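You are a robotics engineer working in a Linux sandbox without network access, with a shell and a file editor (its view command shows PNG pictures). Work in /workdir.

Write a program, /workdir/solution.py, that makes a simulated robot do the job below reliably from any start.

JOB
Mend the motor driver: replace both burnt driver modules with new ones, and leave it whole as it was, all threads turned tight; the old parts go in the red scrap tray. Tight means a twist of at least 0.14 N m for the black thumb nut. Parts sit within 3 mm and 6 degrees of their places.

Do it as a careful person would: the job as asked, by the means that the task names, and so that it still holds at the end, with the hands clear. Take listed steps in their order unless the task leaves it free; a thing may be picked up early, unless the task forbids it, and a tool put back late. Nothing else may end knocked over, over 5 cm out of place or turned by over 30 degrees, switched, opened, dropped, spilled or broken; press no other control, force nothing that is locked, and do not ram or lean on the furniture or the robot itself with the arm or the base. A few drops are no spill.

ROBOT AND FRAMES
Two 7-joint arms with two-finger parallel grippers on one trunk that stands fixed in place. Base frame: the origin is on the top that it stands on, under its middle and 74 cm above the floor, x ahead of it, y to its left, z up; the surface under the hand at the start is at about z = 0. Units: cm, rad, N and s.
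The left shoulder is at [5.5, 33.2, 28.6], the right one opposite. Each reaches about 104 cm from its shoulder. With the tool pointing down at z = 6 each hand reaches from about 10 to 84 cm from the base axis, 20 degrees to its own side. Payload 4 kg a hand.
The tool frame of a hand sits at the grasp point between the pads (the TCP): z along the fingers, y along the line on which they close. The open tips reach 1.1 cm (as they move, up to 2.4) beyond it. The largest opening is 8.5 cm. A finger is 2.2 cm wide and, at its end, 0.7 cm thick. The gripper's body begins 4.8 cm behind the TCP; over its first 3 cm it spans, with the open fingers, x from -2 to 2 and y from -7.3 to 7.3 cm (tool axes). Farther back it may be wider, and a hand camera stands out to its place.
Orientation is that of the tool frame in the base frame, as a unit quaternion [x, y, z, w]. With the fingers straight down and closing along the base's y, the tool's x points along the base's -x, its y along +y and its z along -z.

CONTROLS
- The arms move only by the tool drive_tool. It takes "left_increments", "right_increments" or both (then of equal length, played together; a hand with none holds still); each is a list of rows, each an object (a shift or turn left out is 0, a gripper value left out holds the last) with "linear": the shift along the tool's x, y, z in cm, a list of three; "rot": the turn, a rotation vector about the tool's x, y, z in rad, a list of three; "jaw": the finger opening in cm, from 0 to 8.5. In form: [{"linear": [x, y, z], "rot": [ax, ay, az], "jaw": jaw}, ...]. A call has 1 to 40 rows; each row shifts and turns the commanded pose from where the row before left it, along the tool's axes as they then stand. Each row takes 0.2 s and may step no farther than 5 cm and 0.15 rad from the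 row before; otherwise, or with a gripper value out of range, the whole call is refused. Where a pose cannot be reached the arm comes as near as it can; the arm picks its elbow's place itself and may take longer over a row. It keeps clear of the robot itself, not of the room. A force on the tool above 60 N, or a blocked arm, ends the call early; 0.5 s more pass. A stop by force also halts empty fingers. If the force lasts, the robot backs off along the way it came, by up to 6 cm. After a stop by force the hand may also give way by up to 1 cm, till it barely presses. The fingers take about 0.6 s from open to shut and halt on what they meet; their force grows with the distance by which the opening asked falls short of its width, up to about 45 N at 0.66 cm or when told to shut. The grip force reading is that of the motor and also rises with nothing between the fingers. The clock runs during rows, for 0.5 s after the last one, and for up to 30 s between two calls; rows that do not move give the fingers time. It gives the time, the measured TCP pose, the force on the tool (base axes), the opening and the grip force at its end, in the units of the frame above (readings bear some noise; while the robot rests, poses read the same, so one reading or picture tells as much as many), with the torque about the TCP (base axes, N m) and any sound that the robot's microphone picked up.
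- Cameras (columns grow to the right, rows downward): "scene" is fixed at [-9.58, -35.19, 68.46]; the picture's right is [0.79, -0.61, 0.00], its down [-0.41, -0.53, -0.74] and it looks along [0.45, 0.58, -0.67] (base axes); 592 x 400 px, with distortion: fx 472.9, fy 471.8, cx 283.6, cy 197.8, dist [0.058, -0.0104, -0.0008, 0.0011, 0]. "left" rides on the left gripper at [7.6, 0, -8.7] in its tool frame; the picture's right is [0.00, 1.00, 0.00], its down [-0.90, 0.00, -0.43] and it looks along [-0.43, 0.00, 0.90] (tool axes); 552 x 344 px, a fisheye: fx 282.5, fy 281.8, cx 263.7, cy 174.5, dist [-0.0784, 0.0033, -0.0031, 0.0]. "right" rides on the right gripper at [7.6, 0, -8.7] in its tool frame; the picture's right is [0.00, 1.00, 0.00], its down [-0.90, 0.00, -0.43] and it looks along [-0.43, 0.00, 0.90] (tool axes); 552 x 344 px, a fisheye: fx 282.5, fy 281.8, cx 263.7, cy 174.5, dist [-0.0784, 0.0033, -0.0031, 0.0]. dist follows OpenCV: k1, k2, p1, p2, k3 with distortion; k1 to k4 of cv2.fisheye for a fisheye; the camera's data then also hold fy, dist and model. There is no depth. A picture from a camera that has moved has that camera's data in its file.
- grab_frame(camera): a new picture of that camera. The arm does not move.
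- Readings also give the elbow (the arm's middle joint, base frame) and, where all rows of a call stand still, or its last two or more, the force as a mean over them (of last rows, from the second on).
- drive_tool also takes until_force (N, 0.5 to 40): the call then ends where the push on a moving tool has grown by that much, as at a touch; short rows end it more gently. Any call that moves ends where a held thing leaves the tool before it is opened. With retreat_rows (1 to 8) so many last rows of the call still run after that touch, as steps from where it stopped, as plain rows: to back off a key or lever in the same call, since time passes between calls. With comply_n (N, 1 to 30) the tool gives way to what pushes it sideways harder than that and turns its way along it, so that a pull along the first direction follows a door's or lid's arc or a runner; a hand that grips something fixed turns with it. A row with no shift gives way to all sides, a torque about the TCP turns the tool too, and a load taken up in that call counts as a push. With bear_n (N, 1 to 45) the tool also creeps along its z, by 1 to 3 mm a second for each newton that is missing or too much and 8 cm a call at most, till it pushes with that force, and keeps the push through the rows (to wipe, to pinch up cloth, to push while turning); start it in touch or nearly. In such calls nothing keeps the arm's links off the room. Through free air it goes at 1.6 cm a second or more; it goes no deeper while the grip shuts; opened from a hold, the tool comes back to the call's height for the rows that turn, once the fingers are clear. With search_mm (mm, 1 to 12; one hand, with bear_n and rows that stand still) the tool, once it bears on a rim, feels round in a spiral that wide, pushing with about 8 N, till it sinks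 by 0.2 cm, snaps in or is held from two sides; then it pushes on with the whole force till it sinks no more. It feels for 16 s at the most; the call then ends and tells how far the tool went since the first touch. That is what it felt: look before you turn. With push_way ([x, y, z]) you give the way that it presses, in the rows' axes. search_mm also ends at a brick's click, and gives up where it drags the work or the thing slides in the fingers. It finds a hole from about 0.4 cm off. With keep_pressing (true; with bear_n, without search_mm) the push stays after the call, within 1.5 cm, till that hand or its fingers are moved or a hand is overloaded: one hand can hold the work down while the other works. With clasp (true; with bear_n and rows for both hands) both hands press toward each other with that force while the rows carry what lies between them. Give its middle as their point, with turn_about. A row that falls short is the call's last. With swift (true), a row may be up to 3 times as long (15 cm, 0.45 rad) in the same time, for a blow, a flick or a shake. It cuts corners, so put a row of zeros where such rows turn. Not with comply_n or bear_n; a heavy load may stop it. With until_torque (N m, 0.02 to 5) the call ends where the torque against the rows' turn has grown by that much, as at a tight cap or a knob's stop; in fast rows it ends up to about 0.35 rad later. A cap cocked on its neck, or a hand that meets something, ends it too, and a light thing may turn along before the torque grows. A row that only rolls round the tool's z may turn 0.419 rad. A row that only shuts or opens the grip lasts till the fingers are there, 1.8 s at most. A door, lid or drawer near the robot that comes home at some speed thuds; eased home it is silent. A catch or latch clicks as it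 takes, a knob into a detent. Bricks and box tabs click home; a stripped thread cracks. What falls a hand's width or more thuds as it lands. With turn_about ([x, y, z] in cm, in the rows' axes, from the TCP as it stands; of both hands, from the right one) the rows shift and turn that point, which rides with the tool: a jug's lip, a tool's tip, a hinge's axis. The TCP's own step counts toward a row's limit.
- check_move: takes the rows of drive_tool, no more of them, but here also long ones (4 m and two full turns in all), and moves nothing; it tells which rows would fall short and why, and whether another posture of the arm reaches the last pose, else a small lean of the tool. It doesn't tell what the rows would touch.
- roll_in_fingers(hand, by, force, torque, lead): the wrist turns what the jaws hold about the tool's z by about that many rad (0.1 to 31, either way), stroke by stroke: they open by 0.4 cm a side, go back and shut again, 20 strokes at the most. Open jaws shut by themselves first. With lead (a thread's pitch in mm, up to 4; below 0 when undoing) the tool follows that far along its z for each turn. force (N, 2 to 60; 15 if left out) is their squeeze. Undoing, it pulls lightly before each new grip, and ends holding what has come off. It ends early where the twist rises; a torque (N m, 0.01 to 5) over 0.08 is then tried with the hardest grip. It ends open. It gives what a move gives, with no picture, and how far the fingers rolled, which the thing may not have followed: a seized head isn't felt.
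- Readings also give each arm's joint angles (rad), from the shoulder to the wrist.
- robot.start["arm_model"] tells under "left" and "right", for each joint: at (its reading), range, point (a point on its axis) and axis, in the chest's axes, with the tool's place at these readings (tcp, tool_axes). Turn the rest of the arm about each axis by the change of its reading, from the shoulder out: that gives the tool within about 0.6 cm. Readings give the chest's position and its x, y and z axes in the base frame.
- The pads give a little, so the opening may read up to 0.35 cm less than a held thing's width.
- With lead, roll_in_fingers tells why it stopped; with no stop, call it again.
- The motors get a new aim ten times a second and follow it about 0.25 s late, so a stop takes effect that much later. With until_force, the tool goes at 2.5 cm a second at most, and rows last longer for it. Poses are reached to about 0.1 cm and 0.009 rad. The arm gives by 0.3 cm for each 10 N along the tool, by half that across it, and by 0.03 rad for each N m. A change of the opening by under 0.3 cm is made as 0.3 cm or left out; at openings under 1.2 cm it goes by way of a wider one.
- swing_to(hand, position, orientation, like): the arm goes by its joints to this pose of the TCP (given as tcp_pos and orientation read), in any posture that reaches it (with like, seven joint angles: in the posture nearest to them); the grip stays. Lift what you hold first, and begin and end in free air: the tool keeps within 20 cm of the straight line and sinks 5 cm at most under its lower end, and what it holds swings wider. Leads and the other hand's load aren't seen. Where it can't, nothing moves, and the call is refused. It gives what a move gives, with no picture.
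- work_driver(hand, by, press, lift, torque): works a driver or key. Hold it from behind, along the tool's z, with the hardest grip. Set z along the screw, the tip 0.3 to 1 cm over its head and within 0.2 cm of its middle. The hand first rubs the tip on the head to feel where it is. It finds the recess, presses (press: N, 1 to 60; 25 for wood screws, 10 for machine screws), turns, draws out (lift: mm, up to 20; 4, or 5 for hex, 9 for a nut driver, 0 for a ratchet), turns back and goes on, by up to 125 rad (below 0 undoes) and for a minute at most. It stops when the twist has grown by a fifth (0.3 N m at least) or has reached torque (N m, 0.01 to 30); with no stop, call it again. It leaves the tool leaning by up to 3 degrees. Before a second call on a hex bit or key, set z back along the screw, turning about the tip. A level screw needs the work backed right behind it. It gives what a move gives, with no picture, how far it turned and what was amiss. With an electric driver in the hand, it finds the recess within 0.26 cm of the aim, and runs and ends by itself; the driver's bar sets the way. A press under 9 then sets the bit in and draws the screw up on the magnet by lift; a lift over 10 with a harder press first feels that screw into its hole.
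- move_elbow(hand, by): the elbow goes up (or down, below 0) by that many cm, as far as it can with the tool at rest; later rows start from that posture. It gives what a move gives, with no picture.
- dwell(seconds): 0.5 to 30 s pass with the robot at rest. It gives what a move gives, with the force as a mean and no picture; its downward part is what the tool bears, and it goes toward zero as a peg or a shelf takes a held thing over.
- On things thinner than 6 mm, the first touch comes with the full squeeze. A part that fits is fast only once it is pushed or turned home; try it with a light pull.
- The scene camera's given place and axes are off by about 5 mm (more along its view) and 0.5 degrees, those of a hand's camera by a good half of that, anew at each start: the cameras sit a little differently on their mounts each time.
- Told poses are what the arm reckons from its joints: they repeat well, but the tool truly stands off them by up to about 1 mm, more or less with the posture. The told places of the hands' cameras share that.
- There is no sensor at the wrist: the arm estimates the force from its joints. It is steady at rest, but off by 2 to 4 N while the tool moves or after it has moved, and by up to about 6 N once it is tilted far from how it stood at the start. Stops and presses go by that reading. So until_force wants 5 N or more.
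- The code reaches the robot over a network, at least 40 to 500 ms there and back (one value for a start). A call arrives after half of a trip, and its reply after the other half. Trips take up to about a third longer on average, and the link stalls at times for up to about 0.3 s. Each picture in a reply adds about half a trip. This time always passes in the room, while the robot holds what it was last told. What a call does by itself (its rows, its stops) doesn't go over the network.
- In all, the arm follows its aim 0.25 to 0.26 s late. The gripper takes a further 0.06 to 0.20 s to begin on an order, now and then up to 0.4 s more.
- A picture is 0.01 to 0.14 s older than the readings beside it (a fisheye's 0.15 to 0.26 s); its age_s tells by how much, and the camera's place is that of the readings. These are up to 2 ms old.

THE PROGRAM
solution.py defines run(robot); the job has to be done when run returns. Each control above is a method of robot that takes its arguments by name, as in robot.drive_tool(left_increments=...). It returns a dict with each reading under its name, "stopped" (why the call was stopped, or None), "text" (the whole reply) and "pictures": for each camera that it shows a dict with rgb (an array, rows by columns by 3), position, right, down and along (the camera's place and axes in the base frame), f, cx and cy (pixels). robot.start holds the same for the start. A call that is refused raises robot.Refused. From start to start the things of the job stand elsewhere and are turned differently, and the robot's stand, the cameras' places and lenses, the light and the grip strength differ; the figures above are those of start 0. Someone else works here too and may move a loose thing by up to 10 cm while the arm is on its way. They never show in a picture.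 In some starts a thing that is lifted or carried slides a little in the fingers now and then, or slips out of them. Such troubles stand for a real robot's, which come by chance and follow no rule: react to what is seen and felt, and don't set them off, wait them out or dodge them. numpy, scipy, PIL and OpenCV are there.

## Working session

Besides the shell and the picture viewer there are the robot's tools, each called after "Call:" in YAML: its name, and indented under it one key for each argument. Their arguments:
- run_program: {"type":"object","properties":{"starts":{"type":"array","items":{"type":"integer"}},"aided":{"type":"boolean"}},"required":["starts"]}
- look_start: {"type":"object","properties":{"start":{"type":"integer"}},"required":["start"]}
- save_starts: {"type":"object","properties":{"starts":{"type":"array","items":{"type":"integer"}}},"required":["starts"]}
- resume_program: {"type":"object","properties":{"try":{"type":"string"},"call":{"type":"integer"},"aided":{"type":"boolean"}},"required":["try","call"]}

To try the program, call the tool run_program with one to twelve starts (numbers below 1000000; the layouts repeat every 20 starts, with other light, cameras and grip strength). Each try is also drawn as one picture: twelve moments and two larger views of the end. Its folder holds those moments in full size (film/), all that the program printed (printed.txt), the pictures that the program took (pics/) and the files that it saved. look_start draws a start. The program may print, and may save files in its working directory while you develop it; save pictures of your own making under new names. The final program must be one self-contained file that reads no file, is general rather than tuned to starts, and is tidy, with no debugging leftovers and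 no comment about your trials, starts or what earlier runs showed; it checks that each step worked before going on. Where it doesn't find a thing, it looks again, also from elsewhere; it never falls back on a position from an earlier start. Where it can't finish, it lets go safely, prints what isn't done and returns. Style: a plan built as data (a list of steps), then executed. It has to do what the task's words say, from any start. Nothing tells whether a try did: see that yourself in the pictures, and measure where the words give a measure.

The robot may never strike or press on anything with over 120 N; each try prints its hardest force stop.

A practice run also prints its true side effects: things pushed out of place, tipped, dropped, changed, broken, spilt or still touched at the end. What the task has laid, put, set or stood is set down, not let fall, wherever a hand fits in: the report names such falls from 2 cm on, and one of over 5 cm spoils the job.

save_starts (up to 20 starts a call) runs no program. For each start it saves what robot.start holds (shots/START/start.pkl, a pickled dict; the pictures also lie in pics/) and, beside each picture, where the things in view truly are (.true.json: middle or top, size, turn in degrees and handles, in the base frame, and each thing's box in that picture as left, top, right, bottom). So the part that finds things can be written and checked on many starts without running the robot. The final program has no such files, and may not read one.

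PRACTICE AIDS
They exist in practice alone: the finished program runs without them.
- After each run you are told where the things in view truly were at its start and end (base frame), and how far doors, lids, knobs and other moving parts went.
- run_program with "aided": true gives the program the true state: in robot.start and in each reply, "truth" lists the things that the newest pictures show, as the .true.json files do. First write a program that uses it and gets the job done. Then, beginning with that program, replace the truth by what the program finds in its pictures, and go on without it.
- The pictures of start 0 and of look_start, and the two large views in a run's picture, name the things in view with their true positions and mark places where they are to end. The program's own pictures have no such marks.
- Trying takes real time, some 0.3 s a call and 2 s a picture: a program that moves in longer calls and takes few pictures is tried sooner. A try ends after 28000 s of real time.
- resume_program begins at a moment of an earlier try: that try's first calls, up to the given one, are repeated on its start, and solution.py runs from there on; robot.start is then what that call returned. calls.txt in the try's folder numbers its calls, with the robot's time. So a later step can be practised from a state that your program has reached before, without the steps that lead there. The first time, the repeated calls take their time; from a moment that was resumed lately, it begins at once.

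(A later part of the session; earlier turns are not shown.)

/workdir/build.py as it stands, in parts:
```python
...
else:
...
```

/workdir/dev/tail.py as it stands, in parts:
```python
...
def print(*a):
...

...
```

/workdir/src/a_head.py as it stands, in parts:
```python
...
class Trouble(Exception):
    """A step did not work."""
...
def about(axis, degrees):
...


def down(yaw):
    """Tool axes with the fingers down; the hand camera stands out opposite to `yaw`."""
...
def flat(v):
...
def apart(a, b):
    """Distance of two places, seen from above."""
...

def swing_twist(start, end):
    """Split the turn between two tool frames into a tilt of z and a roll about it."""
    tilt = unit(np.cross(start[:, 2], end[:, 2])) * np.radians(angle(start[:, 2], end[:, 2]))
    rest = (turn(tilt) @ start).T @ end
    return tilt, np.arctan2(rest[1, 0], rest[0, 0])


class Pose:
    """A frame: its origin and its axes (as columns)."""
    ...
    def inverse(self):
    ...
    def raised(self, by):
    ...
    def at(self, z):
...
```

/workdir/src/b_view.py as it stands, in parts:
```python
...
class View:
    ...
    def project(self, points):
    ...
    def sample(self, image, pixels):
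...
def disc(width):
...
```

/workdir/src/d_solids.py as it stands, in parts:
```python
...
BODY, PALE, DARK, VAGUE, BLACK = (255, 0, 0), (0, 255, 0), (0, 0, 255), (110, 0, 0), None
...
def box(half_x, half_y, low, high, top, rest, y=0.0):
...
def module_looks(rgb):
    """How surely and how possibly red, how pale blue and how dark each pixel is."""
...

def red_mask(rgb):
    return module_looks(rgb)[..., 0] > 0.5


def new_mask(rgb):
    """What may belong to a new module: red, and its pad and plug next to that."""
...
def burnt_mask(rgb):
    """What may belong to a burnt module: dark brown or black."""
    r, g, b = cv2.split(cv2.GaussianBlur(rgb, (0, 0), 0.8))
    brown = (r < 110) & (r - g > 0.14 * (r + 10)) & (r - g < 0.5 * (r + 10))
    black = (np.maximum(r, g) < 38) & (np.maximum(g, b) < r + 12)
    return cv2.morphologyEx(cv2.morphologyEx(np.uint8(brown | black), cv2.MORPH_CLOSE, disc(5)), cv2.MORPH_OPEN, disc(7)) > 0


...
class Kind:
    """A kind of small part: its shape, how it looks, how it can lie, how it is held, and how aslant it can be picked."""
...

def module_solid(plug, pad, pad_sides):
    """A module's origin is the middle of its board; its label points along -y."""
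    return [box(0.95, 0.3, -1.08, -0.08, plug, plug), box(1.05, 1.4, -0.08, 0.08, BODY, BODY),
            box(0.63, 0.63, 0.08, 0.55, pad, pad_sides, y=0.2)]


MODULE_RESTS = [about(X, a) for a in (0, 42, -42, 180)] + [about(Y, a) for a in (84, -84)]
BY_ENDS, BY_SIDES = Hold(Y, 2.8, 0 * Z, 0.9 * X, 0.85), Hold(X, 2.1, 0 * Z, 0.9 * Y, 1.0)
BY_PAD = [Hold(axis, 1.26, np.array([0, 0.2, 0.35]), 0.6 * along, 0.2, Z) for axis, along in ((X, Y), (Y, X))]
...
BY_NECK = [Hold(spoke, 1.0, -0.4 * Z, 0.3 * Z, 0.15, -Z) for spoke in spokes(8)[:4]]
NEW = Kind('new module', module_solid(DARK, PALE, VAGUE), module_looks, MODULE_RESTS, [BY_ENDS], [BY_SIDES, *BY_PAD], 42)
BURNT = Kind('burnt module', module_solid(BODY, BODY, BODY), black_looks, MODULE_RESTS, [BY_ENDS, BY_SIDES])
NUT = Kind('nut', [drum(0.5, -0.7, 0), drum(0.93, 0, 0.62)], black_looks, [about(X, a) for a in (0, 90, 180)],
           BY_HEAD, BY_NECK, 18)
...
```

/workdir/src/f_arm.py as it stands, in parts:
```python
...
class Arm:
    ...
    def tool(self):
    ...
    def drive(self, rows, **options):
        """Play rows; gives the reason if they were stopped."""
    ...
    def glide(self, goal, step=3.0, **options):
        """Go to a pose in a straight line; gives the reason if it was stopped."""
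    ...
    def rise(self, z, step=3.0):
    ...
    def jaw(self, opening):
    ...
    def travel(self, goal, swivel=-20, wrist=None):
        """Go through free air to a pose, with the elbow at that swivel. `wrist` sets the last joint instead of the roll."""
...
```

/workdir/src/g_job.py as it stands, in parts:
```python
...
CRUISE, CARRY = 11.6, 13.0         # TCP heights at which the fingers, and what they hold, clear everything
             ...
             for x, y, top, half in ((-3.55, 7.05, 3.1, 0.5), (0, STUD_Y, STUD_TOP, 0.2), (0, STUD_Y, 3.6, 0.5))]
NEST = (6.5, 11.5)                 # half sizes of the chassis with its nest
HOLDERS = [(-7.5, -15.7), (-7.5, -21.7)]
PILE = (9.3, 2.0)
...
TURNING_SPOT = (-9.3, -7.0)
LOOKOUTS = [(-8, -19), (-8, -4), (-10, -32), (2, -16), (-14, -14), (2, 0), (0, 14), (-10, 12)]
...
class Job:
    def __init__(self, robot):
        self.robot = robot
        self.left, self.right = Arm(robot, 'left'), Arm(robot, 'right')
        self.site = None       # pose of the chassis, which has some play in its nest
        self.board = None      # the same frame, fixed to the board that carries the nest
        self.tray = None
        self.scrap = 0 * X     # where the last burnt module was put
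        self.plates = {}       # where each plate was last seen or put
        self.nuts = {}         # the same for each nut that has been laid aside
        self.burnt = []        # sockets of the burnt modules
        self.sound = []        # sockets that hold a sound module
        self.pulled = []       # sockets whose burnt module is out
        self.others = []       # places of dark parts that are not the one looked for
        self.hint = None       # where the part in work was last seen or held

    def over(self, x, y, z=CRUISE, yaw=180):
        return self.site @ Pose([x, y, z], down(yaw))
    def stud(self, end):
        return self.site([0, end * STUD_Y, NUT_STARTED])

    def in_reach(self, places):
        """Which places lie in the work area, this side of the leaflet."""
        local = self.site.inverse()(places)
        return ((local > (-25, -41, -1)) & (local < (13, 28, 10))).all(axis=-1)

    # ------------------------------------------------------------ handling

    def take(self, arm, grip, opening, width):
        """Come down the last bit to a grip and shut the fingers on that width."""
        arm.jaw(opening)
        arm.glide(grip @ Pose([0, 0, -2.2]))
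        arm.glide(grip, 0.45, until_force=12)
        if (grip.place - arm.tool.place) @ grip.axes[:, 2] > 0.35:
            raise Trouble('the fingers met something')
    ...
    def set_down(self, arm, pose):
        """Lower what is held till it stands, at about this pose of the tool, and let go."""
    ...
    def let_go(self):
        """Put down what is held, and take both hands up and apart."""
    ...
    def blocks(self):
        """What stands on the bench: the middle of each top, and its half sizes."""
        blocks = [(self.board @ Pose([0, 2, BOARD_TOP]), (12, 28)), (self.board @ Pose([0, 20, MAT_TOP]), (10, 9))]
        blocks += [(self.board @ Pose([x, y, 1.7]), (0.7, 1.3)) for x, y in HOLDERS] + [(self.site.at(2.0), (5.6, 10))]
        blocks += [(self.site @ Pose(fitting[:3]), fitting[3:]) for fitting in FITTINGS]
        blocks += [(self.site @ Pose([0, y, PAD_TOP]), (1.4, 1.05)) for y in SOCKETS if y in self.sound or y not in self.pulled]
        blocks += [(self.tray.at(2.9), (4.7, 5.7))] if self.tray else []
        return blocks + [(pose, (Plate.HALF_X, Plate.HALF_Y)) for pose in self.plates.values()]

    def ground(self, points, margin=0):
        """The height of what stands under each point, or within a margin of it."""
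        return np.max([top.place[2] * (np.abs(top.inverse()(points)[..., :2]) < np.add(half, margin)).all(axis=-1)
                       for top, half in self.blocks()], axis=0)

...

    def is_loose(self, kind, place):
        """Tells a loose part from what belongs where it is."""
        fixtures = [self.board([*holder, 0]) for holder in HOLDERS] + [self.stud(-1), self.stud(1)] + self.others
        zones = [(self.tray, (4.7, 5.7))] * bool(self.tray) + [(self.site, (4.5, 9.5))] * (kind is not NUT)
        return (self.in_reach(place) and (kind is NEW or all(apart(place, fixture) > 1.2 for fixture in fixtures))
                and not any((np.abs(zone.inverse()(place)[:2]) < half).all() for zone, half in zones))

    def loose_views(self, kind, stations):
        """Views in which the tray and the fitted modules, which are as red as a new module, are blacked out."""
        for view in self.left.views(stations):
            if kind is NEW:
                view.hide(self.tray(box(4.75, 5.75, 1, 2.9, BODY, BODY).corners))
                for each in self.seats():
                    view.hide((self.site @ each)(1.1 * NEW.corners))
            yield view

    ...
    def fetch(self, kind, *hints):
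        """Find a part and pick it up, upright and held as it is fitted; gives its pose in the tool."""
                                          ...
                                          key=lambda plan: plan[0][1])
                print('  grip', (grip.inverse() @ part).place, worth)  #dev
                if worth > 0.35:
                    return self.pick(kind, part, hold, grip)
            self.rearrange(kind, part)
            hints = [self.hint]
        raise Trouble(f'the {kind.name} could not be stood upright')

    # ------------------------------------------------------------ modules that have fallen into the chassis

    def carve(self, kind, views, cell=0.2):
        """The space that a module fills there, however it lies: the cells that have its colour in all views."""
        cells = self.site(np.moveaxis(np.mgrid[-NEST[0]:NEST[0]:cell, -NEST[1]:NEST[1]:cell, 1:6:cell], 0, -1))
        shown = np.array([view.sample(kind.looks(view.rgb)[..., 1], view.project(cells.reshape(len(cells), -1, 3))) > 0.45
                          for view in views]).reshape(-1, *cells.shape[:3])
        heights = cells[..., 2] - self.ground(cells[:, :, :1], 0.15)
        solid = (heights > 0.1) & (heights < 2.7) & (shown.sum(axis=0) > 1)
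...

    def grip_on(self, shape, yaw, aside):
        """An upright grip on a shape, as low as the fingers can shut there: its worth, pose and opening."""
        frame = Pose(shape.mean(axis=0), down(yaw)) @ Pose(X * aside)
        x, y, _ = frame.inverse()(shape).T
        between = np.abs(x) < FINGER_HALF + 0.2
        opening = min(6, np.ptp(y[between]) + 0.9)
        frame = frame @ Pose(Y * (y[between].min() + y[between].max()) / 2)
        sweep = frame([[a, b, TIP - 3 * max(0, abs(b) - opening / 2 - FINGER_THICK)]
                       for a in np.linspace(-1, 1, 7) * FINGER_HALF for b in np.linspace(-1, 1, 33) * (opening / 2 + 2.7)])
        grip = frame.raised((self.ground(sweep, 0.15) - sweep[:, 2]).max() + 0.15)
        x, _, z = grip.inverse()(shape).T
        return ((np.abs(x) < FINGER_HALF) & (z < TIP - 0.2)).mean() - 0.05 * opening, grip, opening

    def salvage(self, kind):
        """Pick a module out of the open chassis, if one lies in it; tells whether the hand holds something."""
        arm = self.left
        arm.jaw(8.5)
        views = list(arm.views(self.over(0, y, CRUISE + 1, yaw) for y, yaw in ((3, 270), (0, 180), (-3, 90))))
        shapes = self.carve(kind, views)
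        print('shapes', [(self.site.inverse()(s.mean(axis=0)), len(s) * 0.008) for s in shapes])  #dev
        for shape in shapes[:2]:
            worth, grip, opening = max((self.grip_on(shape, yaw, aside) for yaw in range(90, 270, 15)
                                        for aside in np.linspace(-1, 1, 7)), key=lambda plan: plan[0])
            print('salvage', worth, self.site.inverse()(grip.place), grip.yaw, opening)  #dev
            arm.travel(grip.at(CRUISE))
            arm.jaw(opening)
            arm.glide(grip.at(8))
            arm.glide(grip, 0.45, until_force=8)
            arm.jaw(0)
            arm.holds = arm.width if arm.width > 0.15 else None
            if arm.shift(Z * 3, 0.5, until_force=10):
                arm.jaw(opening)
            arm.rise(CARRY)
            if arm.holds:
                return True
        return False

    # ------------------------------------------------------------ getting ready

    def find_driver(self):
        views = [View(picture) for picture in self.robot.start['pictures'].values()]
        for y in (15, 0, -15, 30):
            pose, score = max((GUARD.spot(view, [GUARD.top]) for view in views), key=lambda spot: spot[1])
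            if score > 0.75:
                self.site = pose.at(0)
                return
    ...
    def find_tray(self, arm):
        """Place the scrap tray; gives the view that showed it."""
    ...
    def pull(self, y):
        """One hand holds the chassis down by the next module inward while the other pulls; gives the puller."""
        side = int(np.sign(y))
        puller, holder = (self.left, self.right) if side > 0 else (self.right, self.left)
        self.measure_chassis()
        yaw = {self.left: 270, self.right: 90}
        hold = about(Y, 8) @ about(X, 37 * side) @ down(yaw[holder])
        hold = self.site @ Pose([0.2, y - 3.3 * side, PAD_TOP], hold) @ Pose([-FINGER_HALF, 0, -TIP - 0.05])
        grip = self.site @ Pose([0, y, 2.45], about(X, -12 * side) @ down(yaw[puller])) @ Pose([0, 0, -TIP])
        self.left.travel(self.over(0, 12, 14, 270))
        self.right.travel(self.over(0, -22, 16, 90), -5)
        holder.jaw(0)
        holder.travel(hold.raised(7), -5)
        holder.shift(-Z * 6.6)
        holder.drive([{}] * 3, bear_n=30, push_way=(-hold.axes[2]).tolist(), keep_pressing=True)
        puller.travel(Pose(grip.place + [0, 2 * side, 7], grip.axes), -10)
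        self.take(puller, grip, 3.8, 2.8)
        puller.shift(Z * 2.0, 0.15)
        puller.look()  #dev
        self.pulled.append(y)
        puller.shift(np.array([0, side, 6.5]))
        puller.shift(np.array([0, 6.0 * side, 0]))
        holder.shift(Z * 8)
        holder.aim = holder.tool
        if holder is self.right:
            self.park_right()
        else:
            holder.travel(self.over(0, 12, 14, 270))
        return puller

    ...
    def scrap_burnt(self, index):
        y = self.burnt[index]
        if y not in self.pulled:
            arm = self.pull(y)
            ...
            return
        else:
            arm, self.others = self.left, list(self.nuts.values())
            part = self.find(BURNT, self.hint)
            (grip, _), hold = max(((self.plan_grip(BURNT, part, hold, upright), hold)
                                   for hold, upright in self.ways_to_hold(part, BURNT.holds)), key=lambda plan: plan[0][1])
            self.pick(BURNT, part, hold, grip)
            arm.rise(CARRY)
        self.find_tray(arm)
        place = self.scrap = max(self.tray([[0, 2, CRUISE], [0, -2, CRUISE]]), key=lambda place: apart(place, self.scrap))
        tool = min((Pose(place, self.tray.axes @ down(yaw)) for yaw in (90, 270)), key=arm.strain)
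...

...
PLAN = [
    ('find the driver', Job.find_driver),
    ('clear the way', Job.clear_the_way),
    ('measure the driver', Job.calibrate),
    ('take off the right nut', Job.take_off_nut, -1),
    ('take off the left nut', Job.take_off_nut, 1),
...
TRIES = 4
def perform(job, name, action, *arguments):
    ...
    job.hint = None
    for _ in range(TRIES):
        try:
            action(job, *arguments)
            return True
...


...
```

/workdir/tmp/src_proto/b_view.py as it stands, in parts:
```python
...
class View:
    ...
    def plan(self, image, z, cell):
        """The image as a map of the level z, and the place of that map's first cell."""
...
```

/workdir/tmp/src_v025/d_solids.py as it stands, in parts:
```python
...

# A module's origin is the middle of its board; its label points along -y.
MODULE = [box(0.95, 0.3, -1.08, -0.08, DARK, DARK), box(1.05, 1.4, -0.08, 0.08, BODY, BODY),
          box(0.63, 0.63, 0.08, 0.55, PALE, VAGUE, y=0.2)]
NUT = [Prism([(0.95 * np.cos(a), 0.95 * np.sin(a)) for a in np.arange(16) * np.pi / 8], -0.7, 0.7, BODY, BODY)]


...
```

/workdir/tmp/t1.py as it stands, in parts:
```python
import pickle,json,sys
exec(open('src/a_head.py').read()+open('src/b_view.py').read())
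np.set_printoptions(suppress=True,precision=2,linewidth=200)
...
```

View /workdir/tmp/v.png

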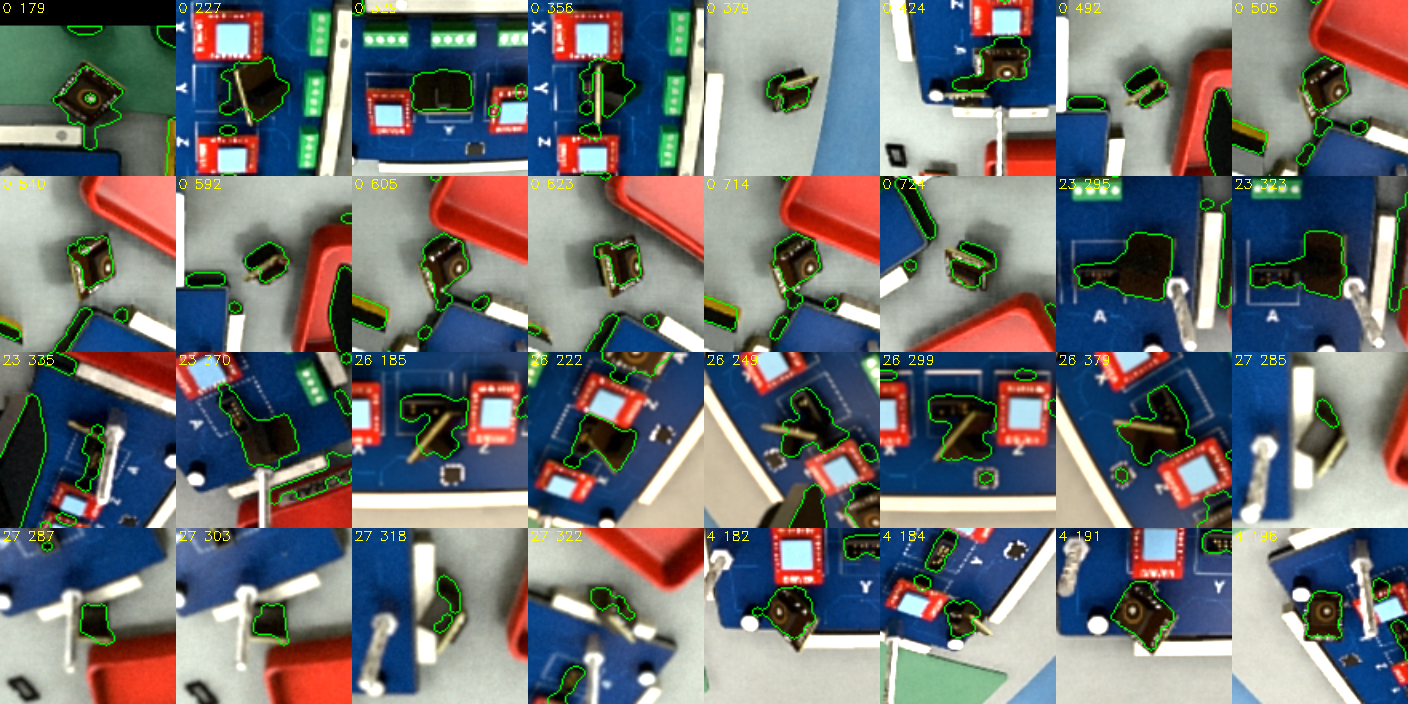

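```bash
cd /workdir && python3 - <<'EOF'
s=open('src/d_solids.py').read()
s=s.replace('''def red_mask(rgb):
    return module_looks(rgb)[..., 0] > 0.5


''','')
s=s.replace("(np.maximum(r, g) < 38)","(np.maximum(r, g) < 42)").replace("cv2.MORPH_CLOSE, disc(5)), cv2.MORPH_OPEN, disc(7)) > 0","cv2.MORPH_CLOSE, disc(9)), cv2.MORPH_OPEN, disc(7)) > 0")
old=s[s.index('def module_solid('):s.index('BY_ENDS, BY_SIDES =')]
s=s.replace(old,'''# A module's origin is the middle of its board; its label points along -y.
MODULE = [box(0.95, 0.3, -1.08, -0.08, DARK, DARK), box(1.05, 1.4, -0.08, 0.08, BODY, BODY),
          box(0.63, 0.63, 0.08, 0.55, PALE, VAGUE, y=0.2)]
MODULE_RESTS = [about(X, a) for a in (0, 42, -42, 180)] + [about(Y, a) for a in (84, -84)]
''')
s=s.replace("module_solid(DARK, PALE, VAGUE)","MODULE")
s=s.replace("BURNT = Kind('burnt module', module_solid(BODY, BODY, BODY), black_looks, MODULE_RESTS, [BY_ENDS, BY_SIDES])\n","")
open('src/d_solids.py','w').write(s)

s=open('src/g_job.py').read()
old=s[s.index('    # ------------------------------------------------------------ modules that have fallen'):s.index('    def grip_on(')]
s=s.replace(old,'''    # ------------------------------------------------------------ fallen modules

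    def carve(self, mask, views, middle, cell=0.2):
        """The shapes of modules around a place, however they lie: the cells that the mask shows in all views."""
        cells = middle(np.moveaxis(np.mgrid[-NEST[0]:NEST[0]:cell, -NEST[1]:NEST[1]:cell, 0:7.5:cell], 0, -1))
        shown = np.array([view.sample(np.uint8(mask(view.rgb)), view.project(cells.reshape(len(cells), -1, 3))) > 0
                          for view in views]).reshape(-1, *cells.shape[:3])
        heights = cells[..., 2] - self.ground(cells[:, :, :1], 0.15)
        solid = (heights > 0.1) & (heights < 2.7) & (shown.sum(axis=0) > 1)
        points = cells[solid][:, None]
        rays = [points + (view.camera.place - points) * np.linspace(0.02, 0.4, 20)[:, None] for view in views]
        hidden = [(self.ground(ray) > ray[..., 2]).any(axis=1) for ray in rays]
        solid[solid] = (shown[:, solid] | hidden).all(axis=0) & ((shown[:, solid] > hidden).sum(axis=0) > 1)
        labels, count = ndimage.label(solid)
        shapes = sorted((cells[labels == label] for label in range(1, count + 1)), key=len, reverse=True)
        print('all shapes', [(self.site.inverse()(s.mean(axis=0)).round(1), round(len(s) * 0.008, 1)) for s in shapes[:4]])  #dev
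        return [shape for shape in shapes if len(shape) * cell ** 3 > 1.5 and self.is_free(shape.mean(axis=0))]

''')
old=s[s.index('    def salvage('):s.index('    # ------------------------------------------------------------ getting ready')]
s=s.replace(old,'''    def salvage(self, mask, place):
        """Pick up a module that has fallen near a place, if there is one; tells whether the hand holds it."""
        arm, middle = self.left, Pose(flat(place), self.site.axes)
        arm.jaw(8.5)
        stations = [middle @ Pose([0, y, CRUISE + 1], down(yaw)) for y, yaw in ((3, 270), (0, 180), (-3, 90))]
        views = list(arm.views(map(self.off_the_shelf, stations)))
        for shape in self.carve(mask, views, middle)[:2] if len(views) == 3 else []:
            worth, grip, opening = max((self.grip_on(shape, yaw, aside) for yaw in range(90, 270, 15)
                                        for aside in np.linspace(-1, 1, 7)), key=lambda plan: plan[0])
            print('salvage', worth, self.site.inverse()(grip.place), grip.yaw, opening)  #dev
            arm.travel(grip.at(CRUISE))
            arm.jaw(opening)
            arm.glide(grip.raised(2.7))
            arm.glide(grip, 0.45, until_force=8)
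            arm.drive([{'jaw': float(jaw)} for jaw in np.linspace(opening, 0, 12)], comply_n=4)
            arm.jaw(0)
            arm.aim, arm.holds = arm.tool, arm.width if arm.width > 0.15 else None
            arm.rise(CARRY, 0.7)
            if arm.holds:
                return True
        return False

''')
s=s.replace("min(6, np.ptp(y[between]) + 0.9)","min(6, np.ptp(y[between]) + 1.2)")
old=s[s.index('    def is_loose('):s.index('    def loose_views(')]
s=s.replace(old,'''    def is_loose(self, kind, place):
        """Tells a loose part from what belongs where it is."""
        if kind is NEW:
            return self.is_free(place) and not inside(self.site, (4.5, 9.5), place)
        fixtures = [self.board([*holder, 0]) for holder in HOLDERS] + [self.stud(-1), self.stud(1)] + self.others
        return self.is_free(place) and all(apart(place, fixture) > 1.2 for fixture in fixtures)

''')
old=s[s.index('    def in_reach('):s.index('    # ------------------------------------------------------------ handling')]
s=s.replace(old,'''    def in_reach(self, places):
        """Which places lie in the work area, this side of the leaflet."""
        return inside(self.site @ Pose([-6, -6.5, 4.5]), (19, 34.5, 5.5), places)

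    def is_free(self, place):
        return self.in_reach(place) and not (self.tray and inside(self.tray, TRAY, place))

''')
s=s.replace('''        return np.max([top.place[2] * (np.abs(top.inverse()(points)[..., :2]) < np.add(half, margin)).all(axis=-1)
                       for top, half in self.blocks()], axis=0)''','''        return np.max([top.place[2] * inside(top, np.add(half, margin), points) for top, half in self.blocks()], axis=0)''')
s=s.replace("blocks += [(self.tray.at(2.9), (4.7, 5.7))] if self.tray else []","blocks += [(self.tray.at(2.9), TRAY)] if self.tray else []\n        blocks += [(Pose(nut).raised(0.65), (0.95, 0.95)) for nut in self.others]")
s=s.replace("NEST = (6.5, 11.5)                 # half sizes of the chassis with its nest\n","NEST, TRAY = (6.5, 11.5), (4.7, 5.7)   # half sizes of the chassis with its nest, and of the scrap tray\n")
old=s[s.index("            arm, self.others = self.left, list(self.nuts.values())"):s.index("        self.find_tray(arm)\n        place = self.scrap")]
s=s.replace(old,'''            arm, self.others = self.left, list(self.nuts.values())
            places = sorted((self.site([*lookout, 0]) for lookout in LOOKOUTS), key=lambda place: apart(place, self.hint))
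            if not any(self.salvage(burnt_mask, place) for place in [self.hint, *places]):
                raise Trouble('the burnt module was not found')
''')
s=s.replace('''        self.pulled.append(y)
''','''        self.pulled.append(y)
        self.hint = grip.place
''')
s=s.replace('''        arm = self.left
        held = self.fetch(NEW, self.hint)
''','''        arm = self.left
        if self.retrying and self.salvage(new_mask, self.site.place):
            self.hint = self.board([*TURNING_SPOT, CARRY])
            arm.travel(Pose(self.hint, arm.aim.axes))
            self.set_down(arm, arm.aim.at(4.8))
            arm.rise(CRUISE)
        held = self.fetch(NEW, self.hint)
''')
s=s.replace('''        self.hint = None       # where the part in work was last seen or held
''','''        self.hint = None       # where the part in work was last seen or held
        self.retrying = False  # whether the step in work has met with trouble
''')
s=s.replace('''    for _ in range(TRIES):
        try:
            action''','''    for attempt in range(TRIES):
        job.retrying = attempt > 0
        try:
            action''')
open('src/g_job.py','w').write(s)
s=open('src/a_head.py').read()
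s=s.replace('''def swing_twist(''','''def inside(frame, half, points):
    """Which points lie within these half sizes (two or three) of a frame's origin."""
    return (np.abs(frame.inverse()(points)[..., :len(half)]) < half).all(axis=-1)


def swing_twist(''')
open('src/a_head.py','w').write(s)
EOF
cat > dev/extra.py <<'EOF'
def drop_test(job, kind):
    arm = job.left; rng = job.robot.rng
    name, mask = ('burnt', burnt_mask) if kind is None else ('red driver', new_mask)
    def truth():
        arm.travel(job.over(0, 0, 16))
        res = job.robot.r.grab_frame(camera='left'); job.robot.n += 1
        ts = [t for t in res['truth'] if name in t['name'] and 'centre' in t]
        ts = [(job.site.inverse()(t['centre']).round(1), t['yaw'], t.get('tilt')) for t in ts]
        print('TRUTH', [t for t in ts if t[2] or abs(t[0][0]) > 0.3]); return ts
    job.others = list(job.nuts.values())
    if kind is None:
        job.find_tray(arm); job.pull(job.burnt[0])
    else:
        job.fetch(NEW)
    for k in range(10):
        arm.rise(CARRY)
        arm.travel(job.over(rng.uniform(-3.5, 3.5), rng.uniform(-8, 8), rng.uniform(11.6, 13), rng.uniform(90, 270)))
        arm.jaw(arm.width + 0.8); hint = arm.tool.place
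        print('DROP', k)
        for attempt in range(3):
            truth()
            try:
                if kind is None:
                    places = sorted((job.site([*lookout, 0]) for lookout in LOOKOUTS), key=lambda place: apart(place, hint))
                    if any(job.salvage(mask, place) for place in [hint, *places]): break
                else:
                    if job.salvage(mask, job.site.place): break
                    job.fetch(NEW, hint); print('PICKED'); break
                print('NOTHING')
            except Trouble as e:
                print('Trouble', e); job.let_go()
        else:
            print('LOST', k); return
        print('HELD', k, attempt, arm.width)
PLAN[9] = ('drop burnt', drop_test, None)
PLAN[10] = ('drop new', drop_test, NEW)
EOF
grep -n "BURNT\|is_loose" src/*.py; SEED=1 EXTRA=dev/extra.py python3 build.py dev 10 029_start0 9
```

```text
src/g_job.py:127:    def is_loose(self, kind, place):
src/g_job.py:149:                  if apart(place, near) < 5 and self.is_loose(kind, place)]
src/g_job.py:153:            if wrong < 0.4 and self.is_loose(kind, pose.place):
src/g_job.py:182:                spots = [spot for spot in kind.spots(view) if self.is_loose(kind, spot)]
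resume 029_start0 call 138
```

Call:
resume_program:
  try: "029_start0"
  call: 138
  aided: true

```text
start 0: the program ran to its end; ended at 1983 s after 588 calls; force stops 0; side effects: driver base was pushed out of place; picture: runs/034_start0/film.png
truly, at the start (base frame, cm): heat sink middle [33.5, 17.0, 4.5], turned -90.0 degrees; fan block middle [33.5, 17.0, 6.0], turned -90.0 degrees; yellow fan guard middle [33.5, 17.0, 7.1], turned -90.0 degrees; red driver module middle [28.7, -0.7, 1.8], turned 178.0 degrees; red driver module middle [25.3, -12.8, 0.8], turned 86.0 degrees; black thumb nut middle [33.5, 24.8, 8.2], turned -90.0 degrees; black thumb nut middle [33.5, 9.2, 8.2], turned -90.0 degrees; red scrap tray top [37.0, -1.5, 1.4], turned -90.0 degrees; red scrap tray middle [37.0, -1.5, 2.1], turned -90.0 degrees; driver leaflet middle [59.4, 12.9, 13.3], turned -90.0 degrees; repair fixture board middle [33.5, 19.0, 1.0], turned -90.0 degrees; driver chassis middle [33.5, 17.0, 4.6], turned -90.0 degrees; yellow cloth middle [32.7, -25.8, 2.3], its own corners [[42.0, -24.8, 0.1], [38.1, -31.1, 0.1], [27.2, -29.9, 0.1], [29.7, -16.2, 1.0]], 22% lying open
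truly, at the end (base frame, cm): heat sink middle [46.2, 19.0, 4.0], turned -48.0 degrees; fan block middle [45.7, 19.4, 2.5], turned -51.0 degrees; yellow fan guard middle [46.0, 16.8, 1.4], turned -56.0 degrees; red driver module middle [37.0, 9.8, 4.3], turned -14.0 degrees; red driver module middle [29.1, -1.4, 1.8], turned 179.0 degrees; red driver module middle [42.7, 8.2, 4.2], turned -16.0 degrees; red driver module middle [23.6, 9.5, 1.8], turned 66.0 degrees; black thumb nut middle [36.4, 31.9, 1.9], turned 110.0 degrees; black thumb nut middle [40.4, 32.0, 1.9], turned 135.0 degrees; burnt driver module middle [30.8, 11.4, 1.8], turned 160.0 degrees; burnt driver module middle [45.6, 7.3, 4.1], turned -16.0 degrees; red scrap tray top [36.9, -1.6, 1.4], turned -90.0 degrees; yellow cloth middle [32.7, -25.8, 2.3], its own corners [[42.0, -24.8, 0.1], [38.1, -31.1, 0.1], [27.2, -29.9, 0.1], [29.7, -16.2, 1.0]], 22% lying open; servo box middle [23.5, -51.0, 1.7], turned -87.0 degrees; red scrap tray middle [36.9, -1.6, 2.1], turned -90.0 degrees; screen box middle [29.5, -68.0, 1.5], turned -87.0 degrees
truly, parts that move: brown carton left top flap turns from 90 (shut) to 0 (open) degrees: 0 at the start, 0 to 0 on the way, 0 at the end
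ALL DONE
```

```bash
cd /workdir && cat > tmp/sal.sh <<'EOF'
grep "DROP\|TRUTH\|shapes\|salvage\|HELD\|LOST\|NOTHING\|PICKED\|Trouble\|comply\|force on\|blocked\|FAILED" runs/$1/log.txt | sed 's/array//g; s/np.float64//g; s/(the readings.*//; s/q7.* t / /; s/\([0-9]\.[0-9][0-9]\)[0-9e-]*/\1/g' | cut -c1-200
EOF
bash tmp/sal.sh 034_start0
```

```text
DROP 0
TRUTH [(([-1.4,  6.8,  3. ]), -102.0, 144)]
all shapes [(([-1.4,  6.6,  3. ]), 7.1), (([ 0.1, -3.8,  3.9]), 1.8), (([ 2.6, 14.7,  3.1]), 0.7), (([0. , 1.6, 3.3]), 0.6)]
salvage -0.11 [-2.16  7.15  6.05 ] -30.00 3.45
   187 l drive 12 rows  {'comply_n': 4} -> [31.26, 24.12, 6.56] F [0.0, -2.7, 2.9] w 0.0  550.4   
salvage 0.22 [ 0.08 -3.97  6.25 ] -1.80 2.60
   194 l drive 12 rows  {'comply_n': 4} -> [33.5, 12.96, 6.23] F [-0.3, 0.3, 0.1] w 0.0  565.0   
all shapes [(([-1.3,  6.9,  3.1]), 6.9), (([ 2.9, 15. ,  3.1]), 0.9), (([ 6.3, 15.1,  3.1]), 0.1), (([6.3, 4. , 3.6]), 0.1)]
salvage -0.11 [-1.60  6.90  6.11 ] -1.80 3.20
   209 l drive 12 rows  {'comply_n': 4} -> [31.85, 23.77, 6.55] F [0.8, -0.8, 3.4] w 0.0  608.4   
all shapes [(([7.9, 1.5, 6.1]), 22.6), (([-1.4,  6.3,  2.8]), 3.8), (([ 0.5, -4. ,  4.1]), 1.4), (([0.3, 1.5, 3.3]), 0.7)]
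salvage 0.51 [7.28  2.10 7.35 ] -1.80 6
   223 l drive 12 rows  {'comply_n': 4} -> [40.67, 18.95, 7.36] F [-0.5, -1.1, 0.5] w 0.0  646.1   
salvage -0.15 [-2.07  6.27  6.11 ] 14.99 3.27
   230 l drive 12 rows  {'comply_n': 4} -> [31.38, 23.12, 6.58] F [0.4, 0.6, 1.0] w 0.0  660.1   stopped in row 12 (left hand): the held thing left the tool; the commanded pose is now the measured one
all shapes [(([-1.8,  5.7,  3.3]), 1.0), (([-3.7, -0.1,  2.3]), 0.1)]
all shapes [(([ -7.8, -15.3,   2.2]), 0.6), (([ -7.7, -22. ,   1.9]), 0.0)]
all shapes [(([ 0.7, -5. ,  4.5]), 2.1), (([ -3.7, -17.7,   1.9]), 1.1), (([ 7.9, -4.7,  6.4]), 0.4)]
salvage 0.57 [ 0.66 -4.90  6.11 ] 29.99 2.51
   262 l drive 12 rows  {'comply_n': 4} -> [34.08, 11.98, 6.1] F [-0.1, -0.5, 1.6] w 0.0  752.1   
all shapes [(([ -8.2, -29.8,   1.3]), 0.8)]
all shapes [(([ -8.2, -29.8,   1.1]), 1.7), (([ -7.4, -22.3,   2.3]), 0.3)]
salvage 0.84 [ -8.2   -29.75   2.45 ] -90.00 1.80
   284 l drive 6 rows  {'until_force': 8} -> [25.36, -12.94, 3.07] F [-0.4, 0.3, 1.9] w 1.81  811.2   stopped in row 6 (left hand): the force on the tool changed by as much as was asked; the commanded
   285 l drive 12 rows  {'comply_n': 4} -> [25.27, -12.89, 3.07] F [0.1, -0.5, 0.6] w 0.71  815.3   
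HELD 0 0 0.71
DROP 1
TRUTH [(([-1.4,  6.5,  3. ]), -82.0, 141)]
all shapes [(([-1.2,  6.2,  2.8]), 3.2), (([ 0.2, -3.9,  4.3]), 2.1), (([0.1, 1.6, 3.3]), 0.7), (([ 0.8, -2.2,  4.4]), 0.2)]
salvage -0.14 [-2.10  5.83   6.11 ] 29.99 3.01
   305 l drive 12 rows  {'comply_n': 4} -> [31.19, 22.65, 6.42] F [-1.0, 0.2, 3.1] w 0.28  863.9   stopped in row 10 (left hand): the held thing left the tool; the commanded pose is now the measured o
HELD 1 0 0.0
DROP 2
TRUTH [(([-1.4,  6.4,  3. ]), -80.0, 141)]
all shapes [(([-1.3,  6.2,  2.9]), 3.7), (([ 0.5, -4.1,  4.1]), 1.1), (([ 1.1, -2.2,  5. ]), 0.3), (([ 0.5, -2.7,  3.8]), 0.2)]
salvage -0.13 [-2.26  5.91  6.11 ] 29.99 2.88
   324 l drive 12 rows  {'comply_n': 4} -> [31.07, 22.81, 6.56] F [-0.2, -0.4, 3.3] w 0.0  923.4   
all shapes [(([8.1, 2.1, 6.1]), 18.4), (([-1.1,  6.3,  2.8]), 1.5), (([ 0.6, -4.2,  4. ]), 0.9), (([ 7.1, -0.7,  7. ]), 0.9)]
salvage 0.51 [7.38 2.20 7.35 ] -1.80 6
   338 l drive 12 rows  {'comply_n': 4} -> [40.79, 19.08, 7.34] F [-0.3, -0.8, 1.4] w 0.0  959.9   
salvage -0.11 [-1.80  7.00 10.75 ] -45.00 2.32
   345 l drive 12 rows  {'comply_n': 4} -> [31.58, 23.91, 10.78] F [0.1, -0.4, 0.9] w 0.0  976.5   
all shapes [(([-1.8,  5.7,  3.2]), 1.1)]
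all shapes [(([-0.6,  6.3,  3.1]), 3.3), (([ 2.9, 15. ,  3.1]), 0.9), (([ 6.3, 15. ,  3. ]), 0.1), (([0. , 2.5, 3.2]), 0.0)]
salvage -0.05 [-0.57   6.00  6.11 ] -75.00 2.74
   369 l drive 12 rows  {'comply_n': 4} -> [32.67, 22.89, 6.11] F [-1.7, -0.6, 2.2] w 0.6  1038.8   
HELD 2 0 0.6
DROP 3
TRUTH [(([0.4, 9.7, 4.1]), 91.0, 85), (([ 5.6, -1.7,  4.2]), -76.0, 6)]
all shapes [(([ 5.7, -1.9,  3.4]), 6.3), (([8.7, 6.9, 6. ]), 4.6), (([0.4, 9.4, 3.6]), 3.5), (([4.3, 4.1, 3.8]), 2.2)]
salvage 0.61 [ 5.67 -1.70  4.45 ] -1.80 3.40
   386 l drive 7 rows  {'until_force': 8} -> [39.1, 15.17, 7.58] F [-1.2, 0.3, 2.3] w 3.36  1081.5   stopped in row 2 (left hand): the force on the tool changed by as much as was asked; the commanded 
   387 l drive 12 rows  {'comply_n': 4} -> [39.13, 15.18, 7.58] F [-0.1, 0.1, -1.0] w 0.0  1084.8   
salvage 0.51 [8.86 6.71 7.35 ] 29.99 4.96
   394 l drive 12 rows  {'comply_n': 4} -> [42.24, 23.68, 7.37] F [1.0, -1.3, -0.1] w 0.0  1099.6   
all shapes [(([0. , 9.8, 3.4]), 3.6), (([4.4, 3.8, 4.3]), 1.0), (([ 2.9, 15. ,  3.1]), 1.0), (([ 6.3, 15. ,  3.1]), 0.1)]
salvage 0.79 [ 0.1   10.12  4.45 ] -90.00 2.80
   408 l drive 6 rows  {'until_force': 8} -> [33.59, 27.02, 7.49] F [0.0, -0.4, 4.8] w 2.84  1127.9   stopped in row 2 (left hand): the force on the tool changed by as much as was asked; the commanded
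   409 l drive 12 rows  {'comply_n': 4} -> [33.56, 27.0, 7.81] F [0.0, -0.2, 0.4] w 0.48  1131.4   
HELD 3 0 0.43
DROP 4
TRUTH [(([-2.6, -5.5,  1.8]), 160.0, 42), (([12.3, -9.4,  4.2]), -15.0, 8)]
all shapes [(([6.4, 5. , 2.4]), 5.2), (([-2.4, -5.4,  2.6]), 1.0), (([ 6.3, -8. ,  3.5]), 0.7), (([ 4.7, -7.1,  4.4]), 0.1)]
salvage 0.24 [5.73 4.69 4.45 ] -1.80 3.99
   428 l drive 7 rows  {'until_force': 8} -> [39.04, 21.62, 7.15] F [-0.7, -2.2, 2.0] w 4.05  1182.0   stopped in row 2 (left hand): the force on the tool changed by as much as was asked; the commande
   429 l drive 12 rows  {'comply_n': 4} -> [39.08, 21.64, 7.28] F [-1.6, -1.0, 3.3] w 0.0  1185.2   
all shapes [(([7.6, 5.6, 6. ]), 2.8), (([ 6.3, -8. ,  3.5]), 1.0), (([-2.5, -5.4,  2.5]), 0.9), (([ 4.6, -7.2,  4.2]), 0.2)]
salvage 0.59 [7.70 5.67 7.35 ] -75.00 3.07
   443 l drive 12 rows  {'comply_n': 4} -> [41.07, 22.61, 7.35] F [-0.2, -1.6, 0.6] w 0.0  1220.2   
all shapes [(([-2.7, -5.5,  2.6]), 1.5), (([-9.1, -7.3,  1.3]), 0.0)]
salvage -0.12 [-3.75 -5.36  5.55 ] -15.00 2.55
   458 l drive 12 rows  {'comply_n': 4} -> [29.68, 11.43, 5.54] F [0.6, -0.7, 0.9] w 0.0  1263.5   
all shapes [(([-2.4, -6. ,  2.8]), 3.4), (([ -3.6, -17.8,   2. ]), 1.1), (([ 6.3, -7.9,  3.6]), 0.7), (([  6.9, -12. ,   3.4]), 0.2)]
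salvage -0.09 [-2.77 -5.9    5.55 ] -1.80 3.19
   472 l drive 12 rows  {'comply_n': 4} -> [30.68, 10.95, 5.5] F [-0.7, 0.0, 0.4] w 0.0  1302.9   
all shapes [(([ -1.7, -11.1,   3.6]), 0.0)]
all shapes [(([ -7.8, -15.3,   2.2]), 0.6), (([ -7.8, -22. ,   1.9]), 0.0)]
all shapes [(([ 2.9, 15. ,  3.1]), 1.0), (([ 6.3, 15.1,  3.1]), 0.1)]
all shapes []
NOTHING
TRUTH [(([-2.6, -5.5,  1.8]), 160.0, 42), (([12.2, -9.5,  4.2]), -15.0, 8)]
all shapes [(([6.5, 4.8, 2.2]), 3.6), (([-2.5, -5.4,  2.6]), 1.1), (([ 6.3, -8. ,  3.5]), 0.9), (([ 4.7, -7.2,  4.2]), 0.1)]
salvage 0.14 [5.85 4.69 4.45 ] -1.80 3.59
   525 l drive 7 rows  {'until_force': 8} -> [39.17, 21.65, 7.2] F [-0.7, 0.3, 3.6] w 3.68  1445.7   stopped in row 2 (left hand): the force on the tool changed by as much as was asked; the commanded 
   526 l drive 12 rows  {'comply_n': 4} -> [39.3, 21.65, 7.3] F [-0.1, -0.6, 1.1] w 0.0  1449.2   
all shapes [(([7.7, 5.5, 5.9]), 2.7), (([ 6.3, -8. ,  3.5]), 1.1), (([-2.5, -5.4,  2.5]), 1.0), (([ 4.6, -7.2,  4.2]), 0.2)]
salvage 0.60 [7.7  5.53 7.35] -90.00 2.40
   540 l drive 12 rows  {'comply_n': 4} -> [41.11, 22.45, 7.38] F [-0.2, -0.5, 0.1] w 0.0  1484.7   
all shapes [(([-2.7, -5.5,  2.5]), 1.5), (([-9. , -7.3,  1.2]), 0.0)]
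salvage -0.12 [-3.71 -5.35  5.55 ] -15.00 2.49
   555 l drive 12 rows  {'comply_n': 4} -> [29.73, 11.51, 5.56] F [-0.6, -0.6, 1.7] w 0.0  1528.7   
all shapes [(([-2.5, -6. ,  2.7]), 3.1), (([ -3.6, -17.7,   2. ]), 1.6), (([ 6.3, -7.9,  3.5]), 0.8), (([  6.9, -12.1,   3.4]), 0.2)]
salvage -0.10 [-2.81 -5.89  5.55 ] -1.80 3.19
   569 l drive 12 rows  {'comply_n': 4} -> [30.63, 10.99, 5.53] F [0.1, 0.4, 1.7] w 0.0  1568.2   
salvage 0.79 [ -3.87 -17.97   3.45 ] 44.99 2.19
   576 l drive 7 rows  {'until_force': 8} -> [29.61, -1.14, 5.07] F [-0.3, -0.9, 1.7] w 2.2  1582.7   stopped in row 5 (left hand): the force on the tool changed by as much as was asked; the commanded
   577 l drive 12 rows  {'comply_n': 4} -> [29.58, -1.14, 5.09] F [-0.6, -0.7, 0.5] w 0.0  1586.9   
all shapes []
all shapes [(([ -7.8, -15.5,   2.3]), 0.3), (([ -7.8, -14.6,   1.9]), 0.0)]
all shapes [(([ 2.9, 15. ,  3. ]), 0.8), (([ 6.3, 15. ,  3.1]), 0.1)]
all shapes []
NOTHING
TRUTH [(([-2.6, -5.5,  1.8]), 160.0, 42), (([12.2, -9.5,  4.2]), -15.0, 8)]
all shapes [(([6.5, 4.5, 2.2]), 3.0), (([-2.4, -5.4,  2.6]), 1.0), (([ 6.2, -8. ,  3.5]), 0.9), (([  6.9, -12.1,   3.6]), 0.1)]
salvage 0.17 [5.81 4.49 4.45 ] -1.80 3.19
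   630 l drive 7 rows  {'until_force': 8} -> [39.18, 21.43, 7.26] F [-0.1, 0.5, 1.2] w 3.23  1726.8   stopped in row 2 (left hand): the force on the tool changed by as much as was asked; the commanded
   631 l drive 12 rows  {'comply_n': 4} -> [39.18, 21.46, 7.34] F [-0.5, 0.5, 0.9] w 0.0  1730.4   
all shapes [(([7.8, 4.8, 5.9]), 3.1), (([-2.5, -5.4,  2.5]), 0.9), (([ 6.3, -8. ,  3.6]), 0.9), (([ 4.6, -7.2,  4.2]), 0.2)]
salvage 0.62 [7.7   4.75 7.35 ] -90.00 2.40
   645 l drive 12 rows  {'comply_n': 4} -> [41.05, 21.66, 7.34] F [-0.5, -0.5, -0.1] w 0.0  1765.4   
all shapes [(([-2.7, -5.5,  2.6]), 1.5), (([-9.1, -7.3,  1.3]), 0.0), (([-9.3, -7.5,  1.2]), 0.0)]
salvage -0.12 [-1.80 -5.88  6.11 ] -15.00 2.46
   660 l drive 12 rows  {'comply_n': 4} -> [31.66, 11.0, 6.09] F [-0.1, -0.2, 1.2] w 0.0  1809.3   
all shapes [(([-2.5, -5.9,  2.8]), 3.4), (([ -3.6, -17.9,   1.8]), 1.8), (([ 6.3, -7.9,  3.5]), 1.0), (([  6.9, -12.1,   3.3]), 0.3)]
salvage -0.09 [-2.79 -5.8    5.55 ] -1.80 3.39
   674 l drive 12 rows  {'comply_n': 4} -> [30.61, 11.06, 5.51] F [-0.4, -0.6, 0.6] w 0.0  1848.8   
salvage 0.75 [ -3.89 -18.07   3.45 ] 29.99 2.48
   681 l drive 7 rows  {'until_force': 8} -> [29.58, -1.2, 5.08] F [0.7, 0.2, 3.1] w 2.48  1862.1   stopped in row 5 (left hand): the force on the tool changed by as much as was asked; the commanded p
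   682 l drive 12 rows  {'comply_n': 4} -> [29.58, -1.19, 5.1] F [-0.2, 0.3, 0.2] w 0.0  1866.6   
all shapes []
all shapes [(([ -7.8, -15.6,   2.4]), 0.3), (([ -7.8, -14.6,   1.8]), 0.0), (([ -7.8, -20.3,   1.8]), 0.0), (([ -7.9, -21.7,   1.8]), 0.0)]
all shapes [(([5.8, 7. , 2.5]), 2.7), (([ 2.9, 15. ,  3.1]), 0.9), (([ 6.3, 15. ,  3.1]), 0.1)]
salvage 0.48 [5.80 7.1   4.45 ] -1.80 3.20
   713 l drive 7 rows  {'until_force': 8} -> [39.15, 24.02, 7.23] F [-0.9, -1.0, 1.5] w 3.23  1950.1   stopped in row 2 (left hand): the force on the tool changed by as much as was asked; the commande
   714 l drive 12 rows  {'comply_n': 4} -> [39.17, 23.99, 7.31] F [-1.9, -0.6, 3.4] w 0.0  1953.6   
all shapes []
NOTHING
LOST 4
```

```bash
cd /workdir && for r in 029_start4 029_start7 029_start8; do echo == $r; grep -n -m1 -B7 "slipped" runs/$r/log.txt | cut -c1-230; done; grep -l "left the tool" runs/0[12]*/log.txt
```

```text
== 029_start4
41-   35 l drive 26 rows   -> [33.55, 4.26, 10.48] F [0.3, -0.4, 0.4] w 2.67 q7 0.34 el [21. 20. 66.] t 142.1   
42-   36 l roll_  {'by': -15, 'force': 30, 'lead': -1.0} -> [33.62, 4.24, 11.08] F [-0.2, 0.1, -0.2] w 2.04 q7 -3.00 el [ 7.  4. 60.] t 168.8  -7.33 it has come off its thread and is still held
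43-   37 l drive 1 rows {'jaw': 0.8999999999999999}  -> [33.62, 4.24, 11.08] F [-0.3, 0.1, -0.4] w 2.04 q7 -3.00 el [ 7.  4. 60.] t 169.7   
44-   38 l drive 1 rows   -> [33.58, 4.25, 13.08] F [-0.2, -1.9, -1.2] w 2.04 q7 -2.99 el [ 6.  4. 59.] t 170.6   
45-   39 picture left
46-   40 l swing   -> [37.1, 15.66, 13.01] F [-1.5, -0.5, -0.5] w 2.04 q7 -1.38 el [14. 13. 65.] t 176.7   
47-   41 l swing   -> [38.64, 19.74, 12.93] F [0.7, 1.4, 0.2] w 0.97 q7 -0.75 el [16. 15. 65.] t 179.8   stopped (left hand): the held thing left the tool; the commanded pose is now the measured one
48:Trouble with "take off the right nut": it slipped out of the fingers
== 029_start7
402-fan guard [42.927 14.033  1.874] -0.310720052567796 0.0 1.0
403-   335 l drive 1 rows {'jaw': 5.6}  -> [42.95, 14.05, 11.62] F [-1.9, 0.3, -2.3] w 5.61 q7 1.56 el [20. 15. 64.] t 801.0   
404-   336 l drive 3 rows   -> [42.92, 14.07, 5.64] F [-0.3, -0.4, 0.8] w 5.61 q7 1.66 el [23. 13. 61.] t 802.3   
405-   337 l drive 5 rows  {'until_force': 12} -> [42.88, 14.01, 3.43] F [-0.4, -1.7, -1.0] w 5.61 q7 1.68 el [25. 12. 60.] t 804.0   
406-   338 l drive 1 rows {'jaw': 3.4000000000000004}  -> [42.93, 14.02, 3.59] F [-2.2, 1.0, 4.0] w 4.41 q7 1.68 el [25. 13. 60.] t 805.4   
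407-   339 l drive 10 rows   -> [42.9, 14.06, 12.39] F [0.2, 0.6, -1.8] w 4.41 q7 1.54 el [20. 15. 64.] t 808.1   
408-   340 l drive 5 rows   -> [35.01, 12.21, 12.4] F [-2.4, -1.1, -3.1] w 3.4 q7 1.40 el [14. 16. 66.] t 809.6   stopped in row 5 (left hand): the held thing left the tool; the commanded pose is now the measured one
409:Trouble with "put on the fan guard": it slipped out of the fingers
== 029_start8
115-   100 picture left
116-fan block [33.417 11.978  6.562] -0.05615832653333039 0.0 1.0
117-   101 l drive 1 rows {'jaw': 5.6}  -> [33.54, 12.01, 11.61] F [2.4, -2.0, -1.4] w 5.66 q7 1.40 el [14. 16. 66.] t 352.8   
118-   102 l drive 1 rows   -> [33.42, 12.02, 9.94] F [1.0, -1.7, -1.3] w 5.66 q7 1.43 el [14. 15. 66.] t 353.7   
119-   103 l drive 5 rows  {'until_force': 12} -> [33.43, 11.97, 7.82] F [1.9, -3.3, -0.6] w 5.66 q7 1.48 el [16. 14. 65.] t 355.3   
120-   104 l drive 1 rows {'jaw': 3.4000000000000004}  -> [33.43, 11.96, 7.83] F [2.0, -3.3, -0.5] w 4.41 q7 1.48 el [16. 14. 65.] t 356.6   
121-   105 l drive 5 rows   -> [33.38, 11.99, 11.94] F [1.2, -2.8, -1.4] w 3.43 q7 1.39 el [13. 16. 67.] t 358.0   stopped in row 5 (left hand): the held thing left the tool; the commanded pose is now the measured one
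122:Trouble with "take off the fan block": it slipped out of the fingers
runs/029_start4/log.txt
runs/029_start7/log.txt
runs/029_start8/log.txt
```

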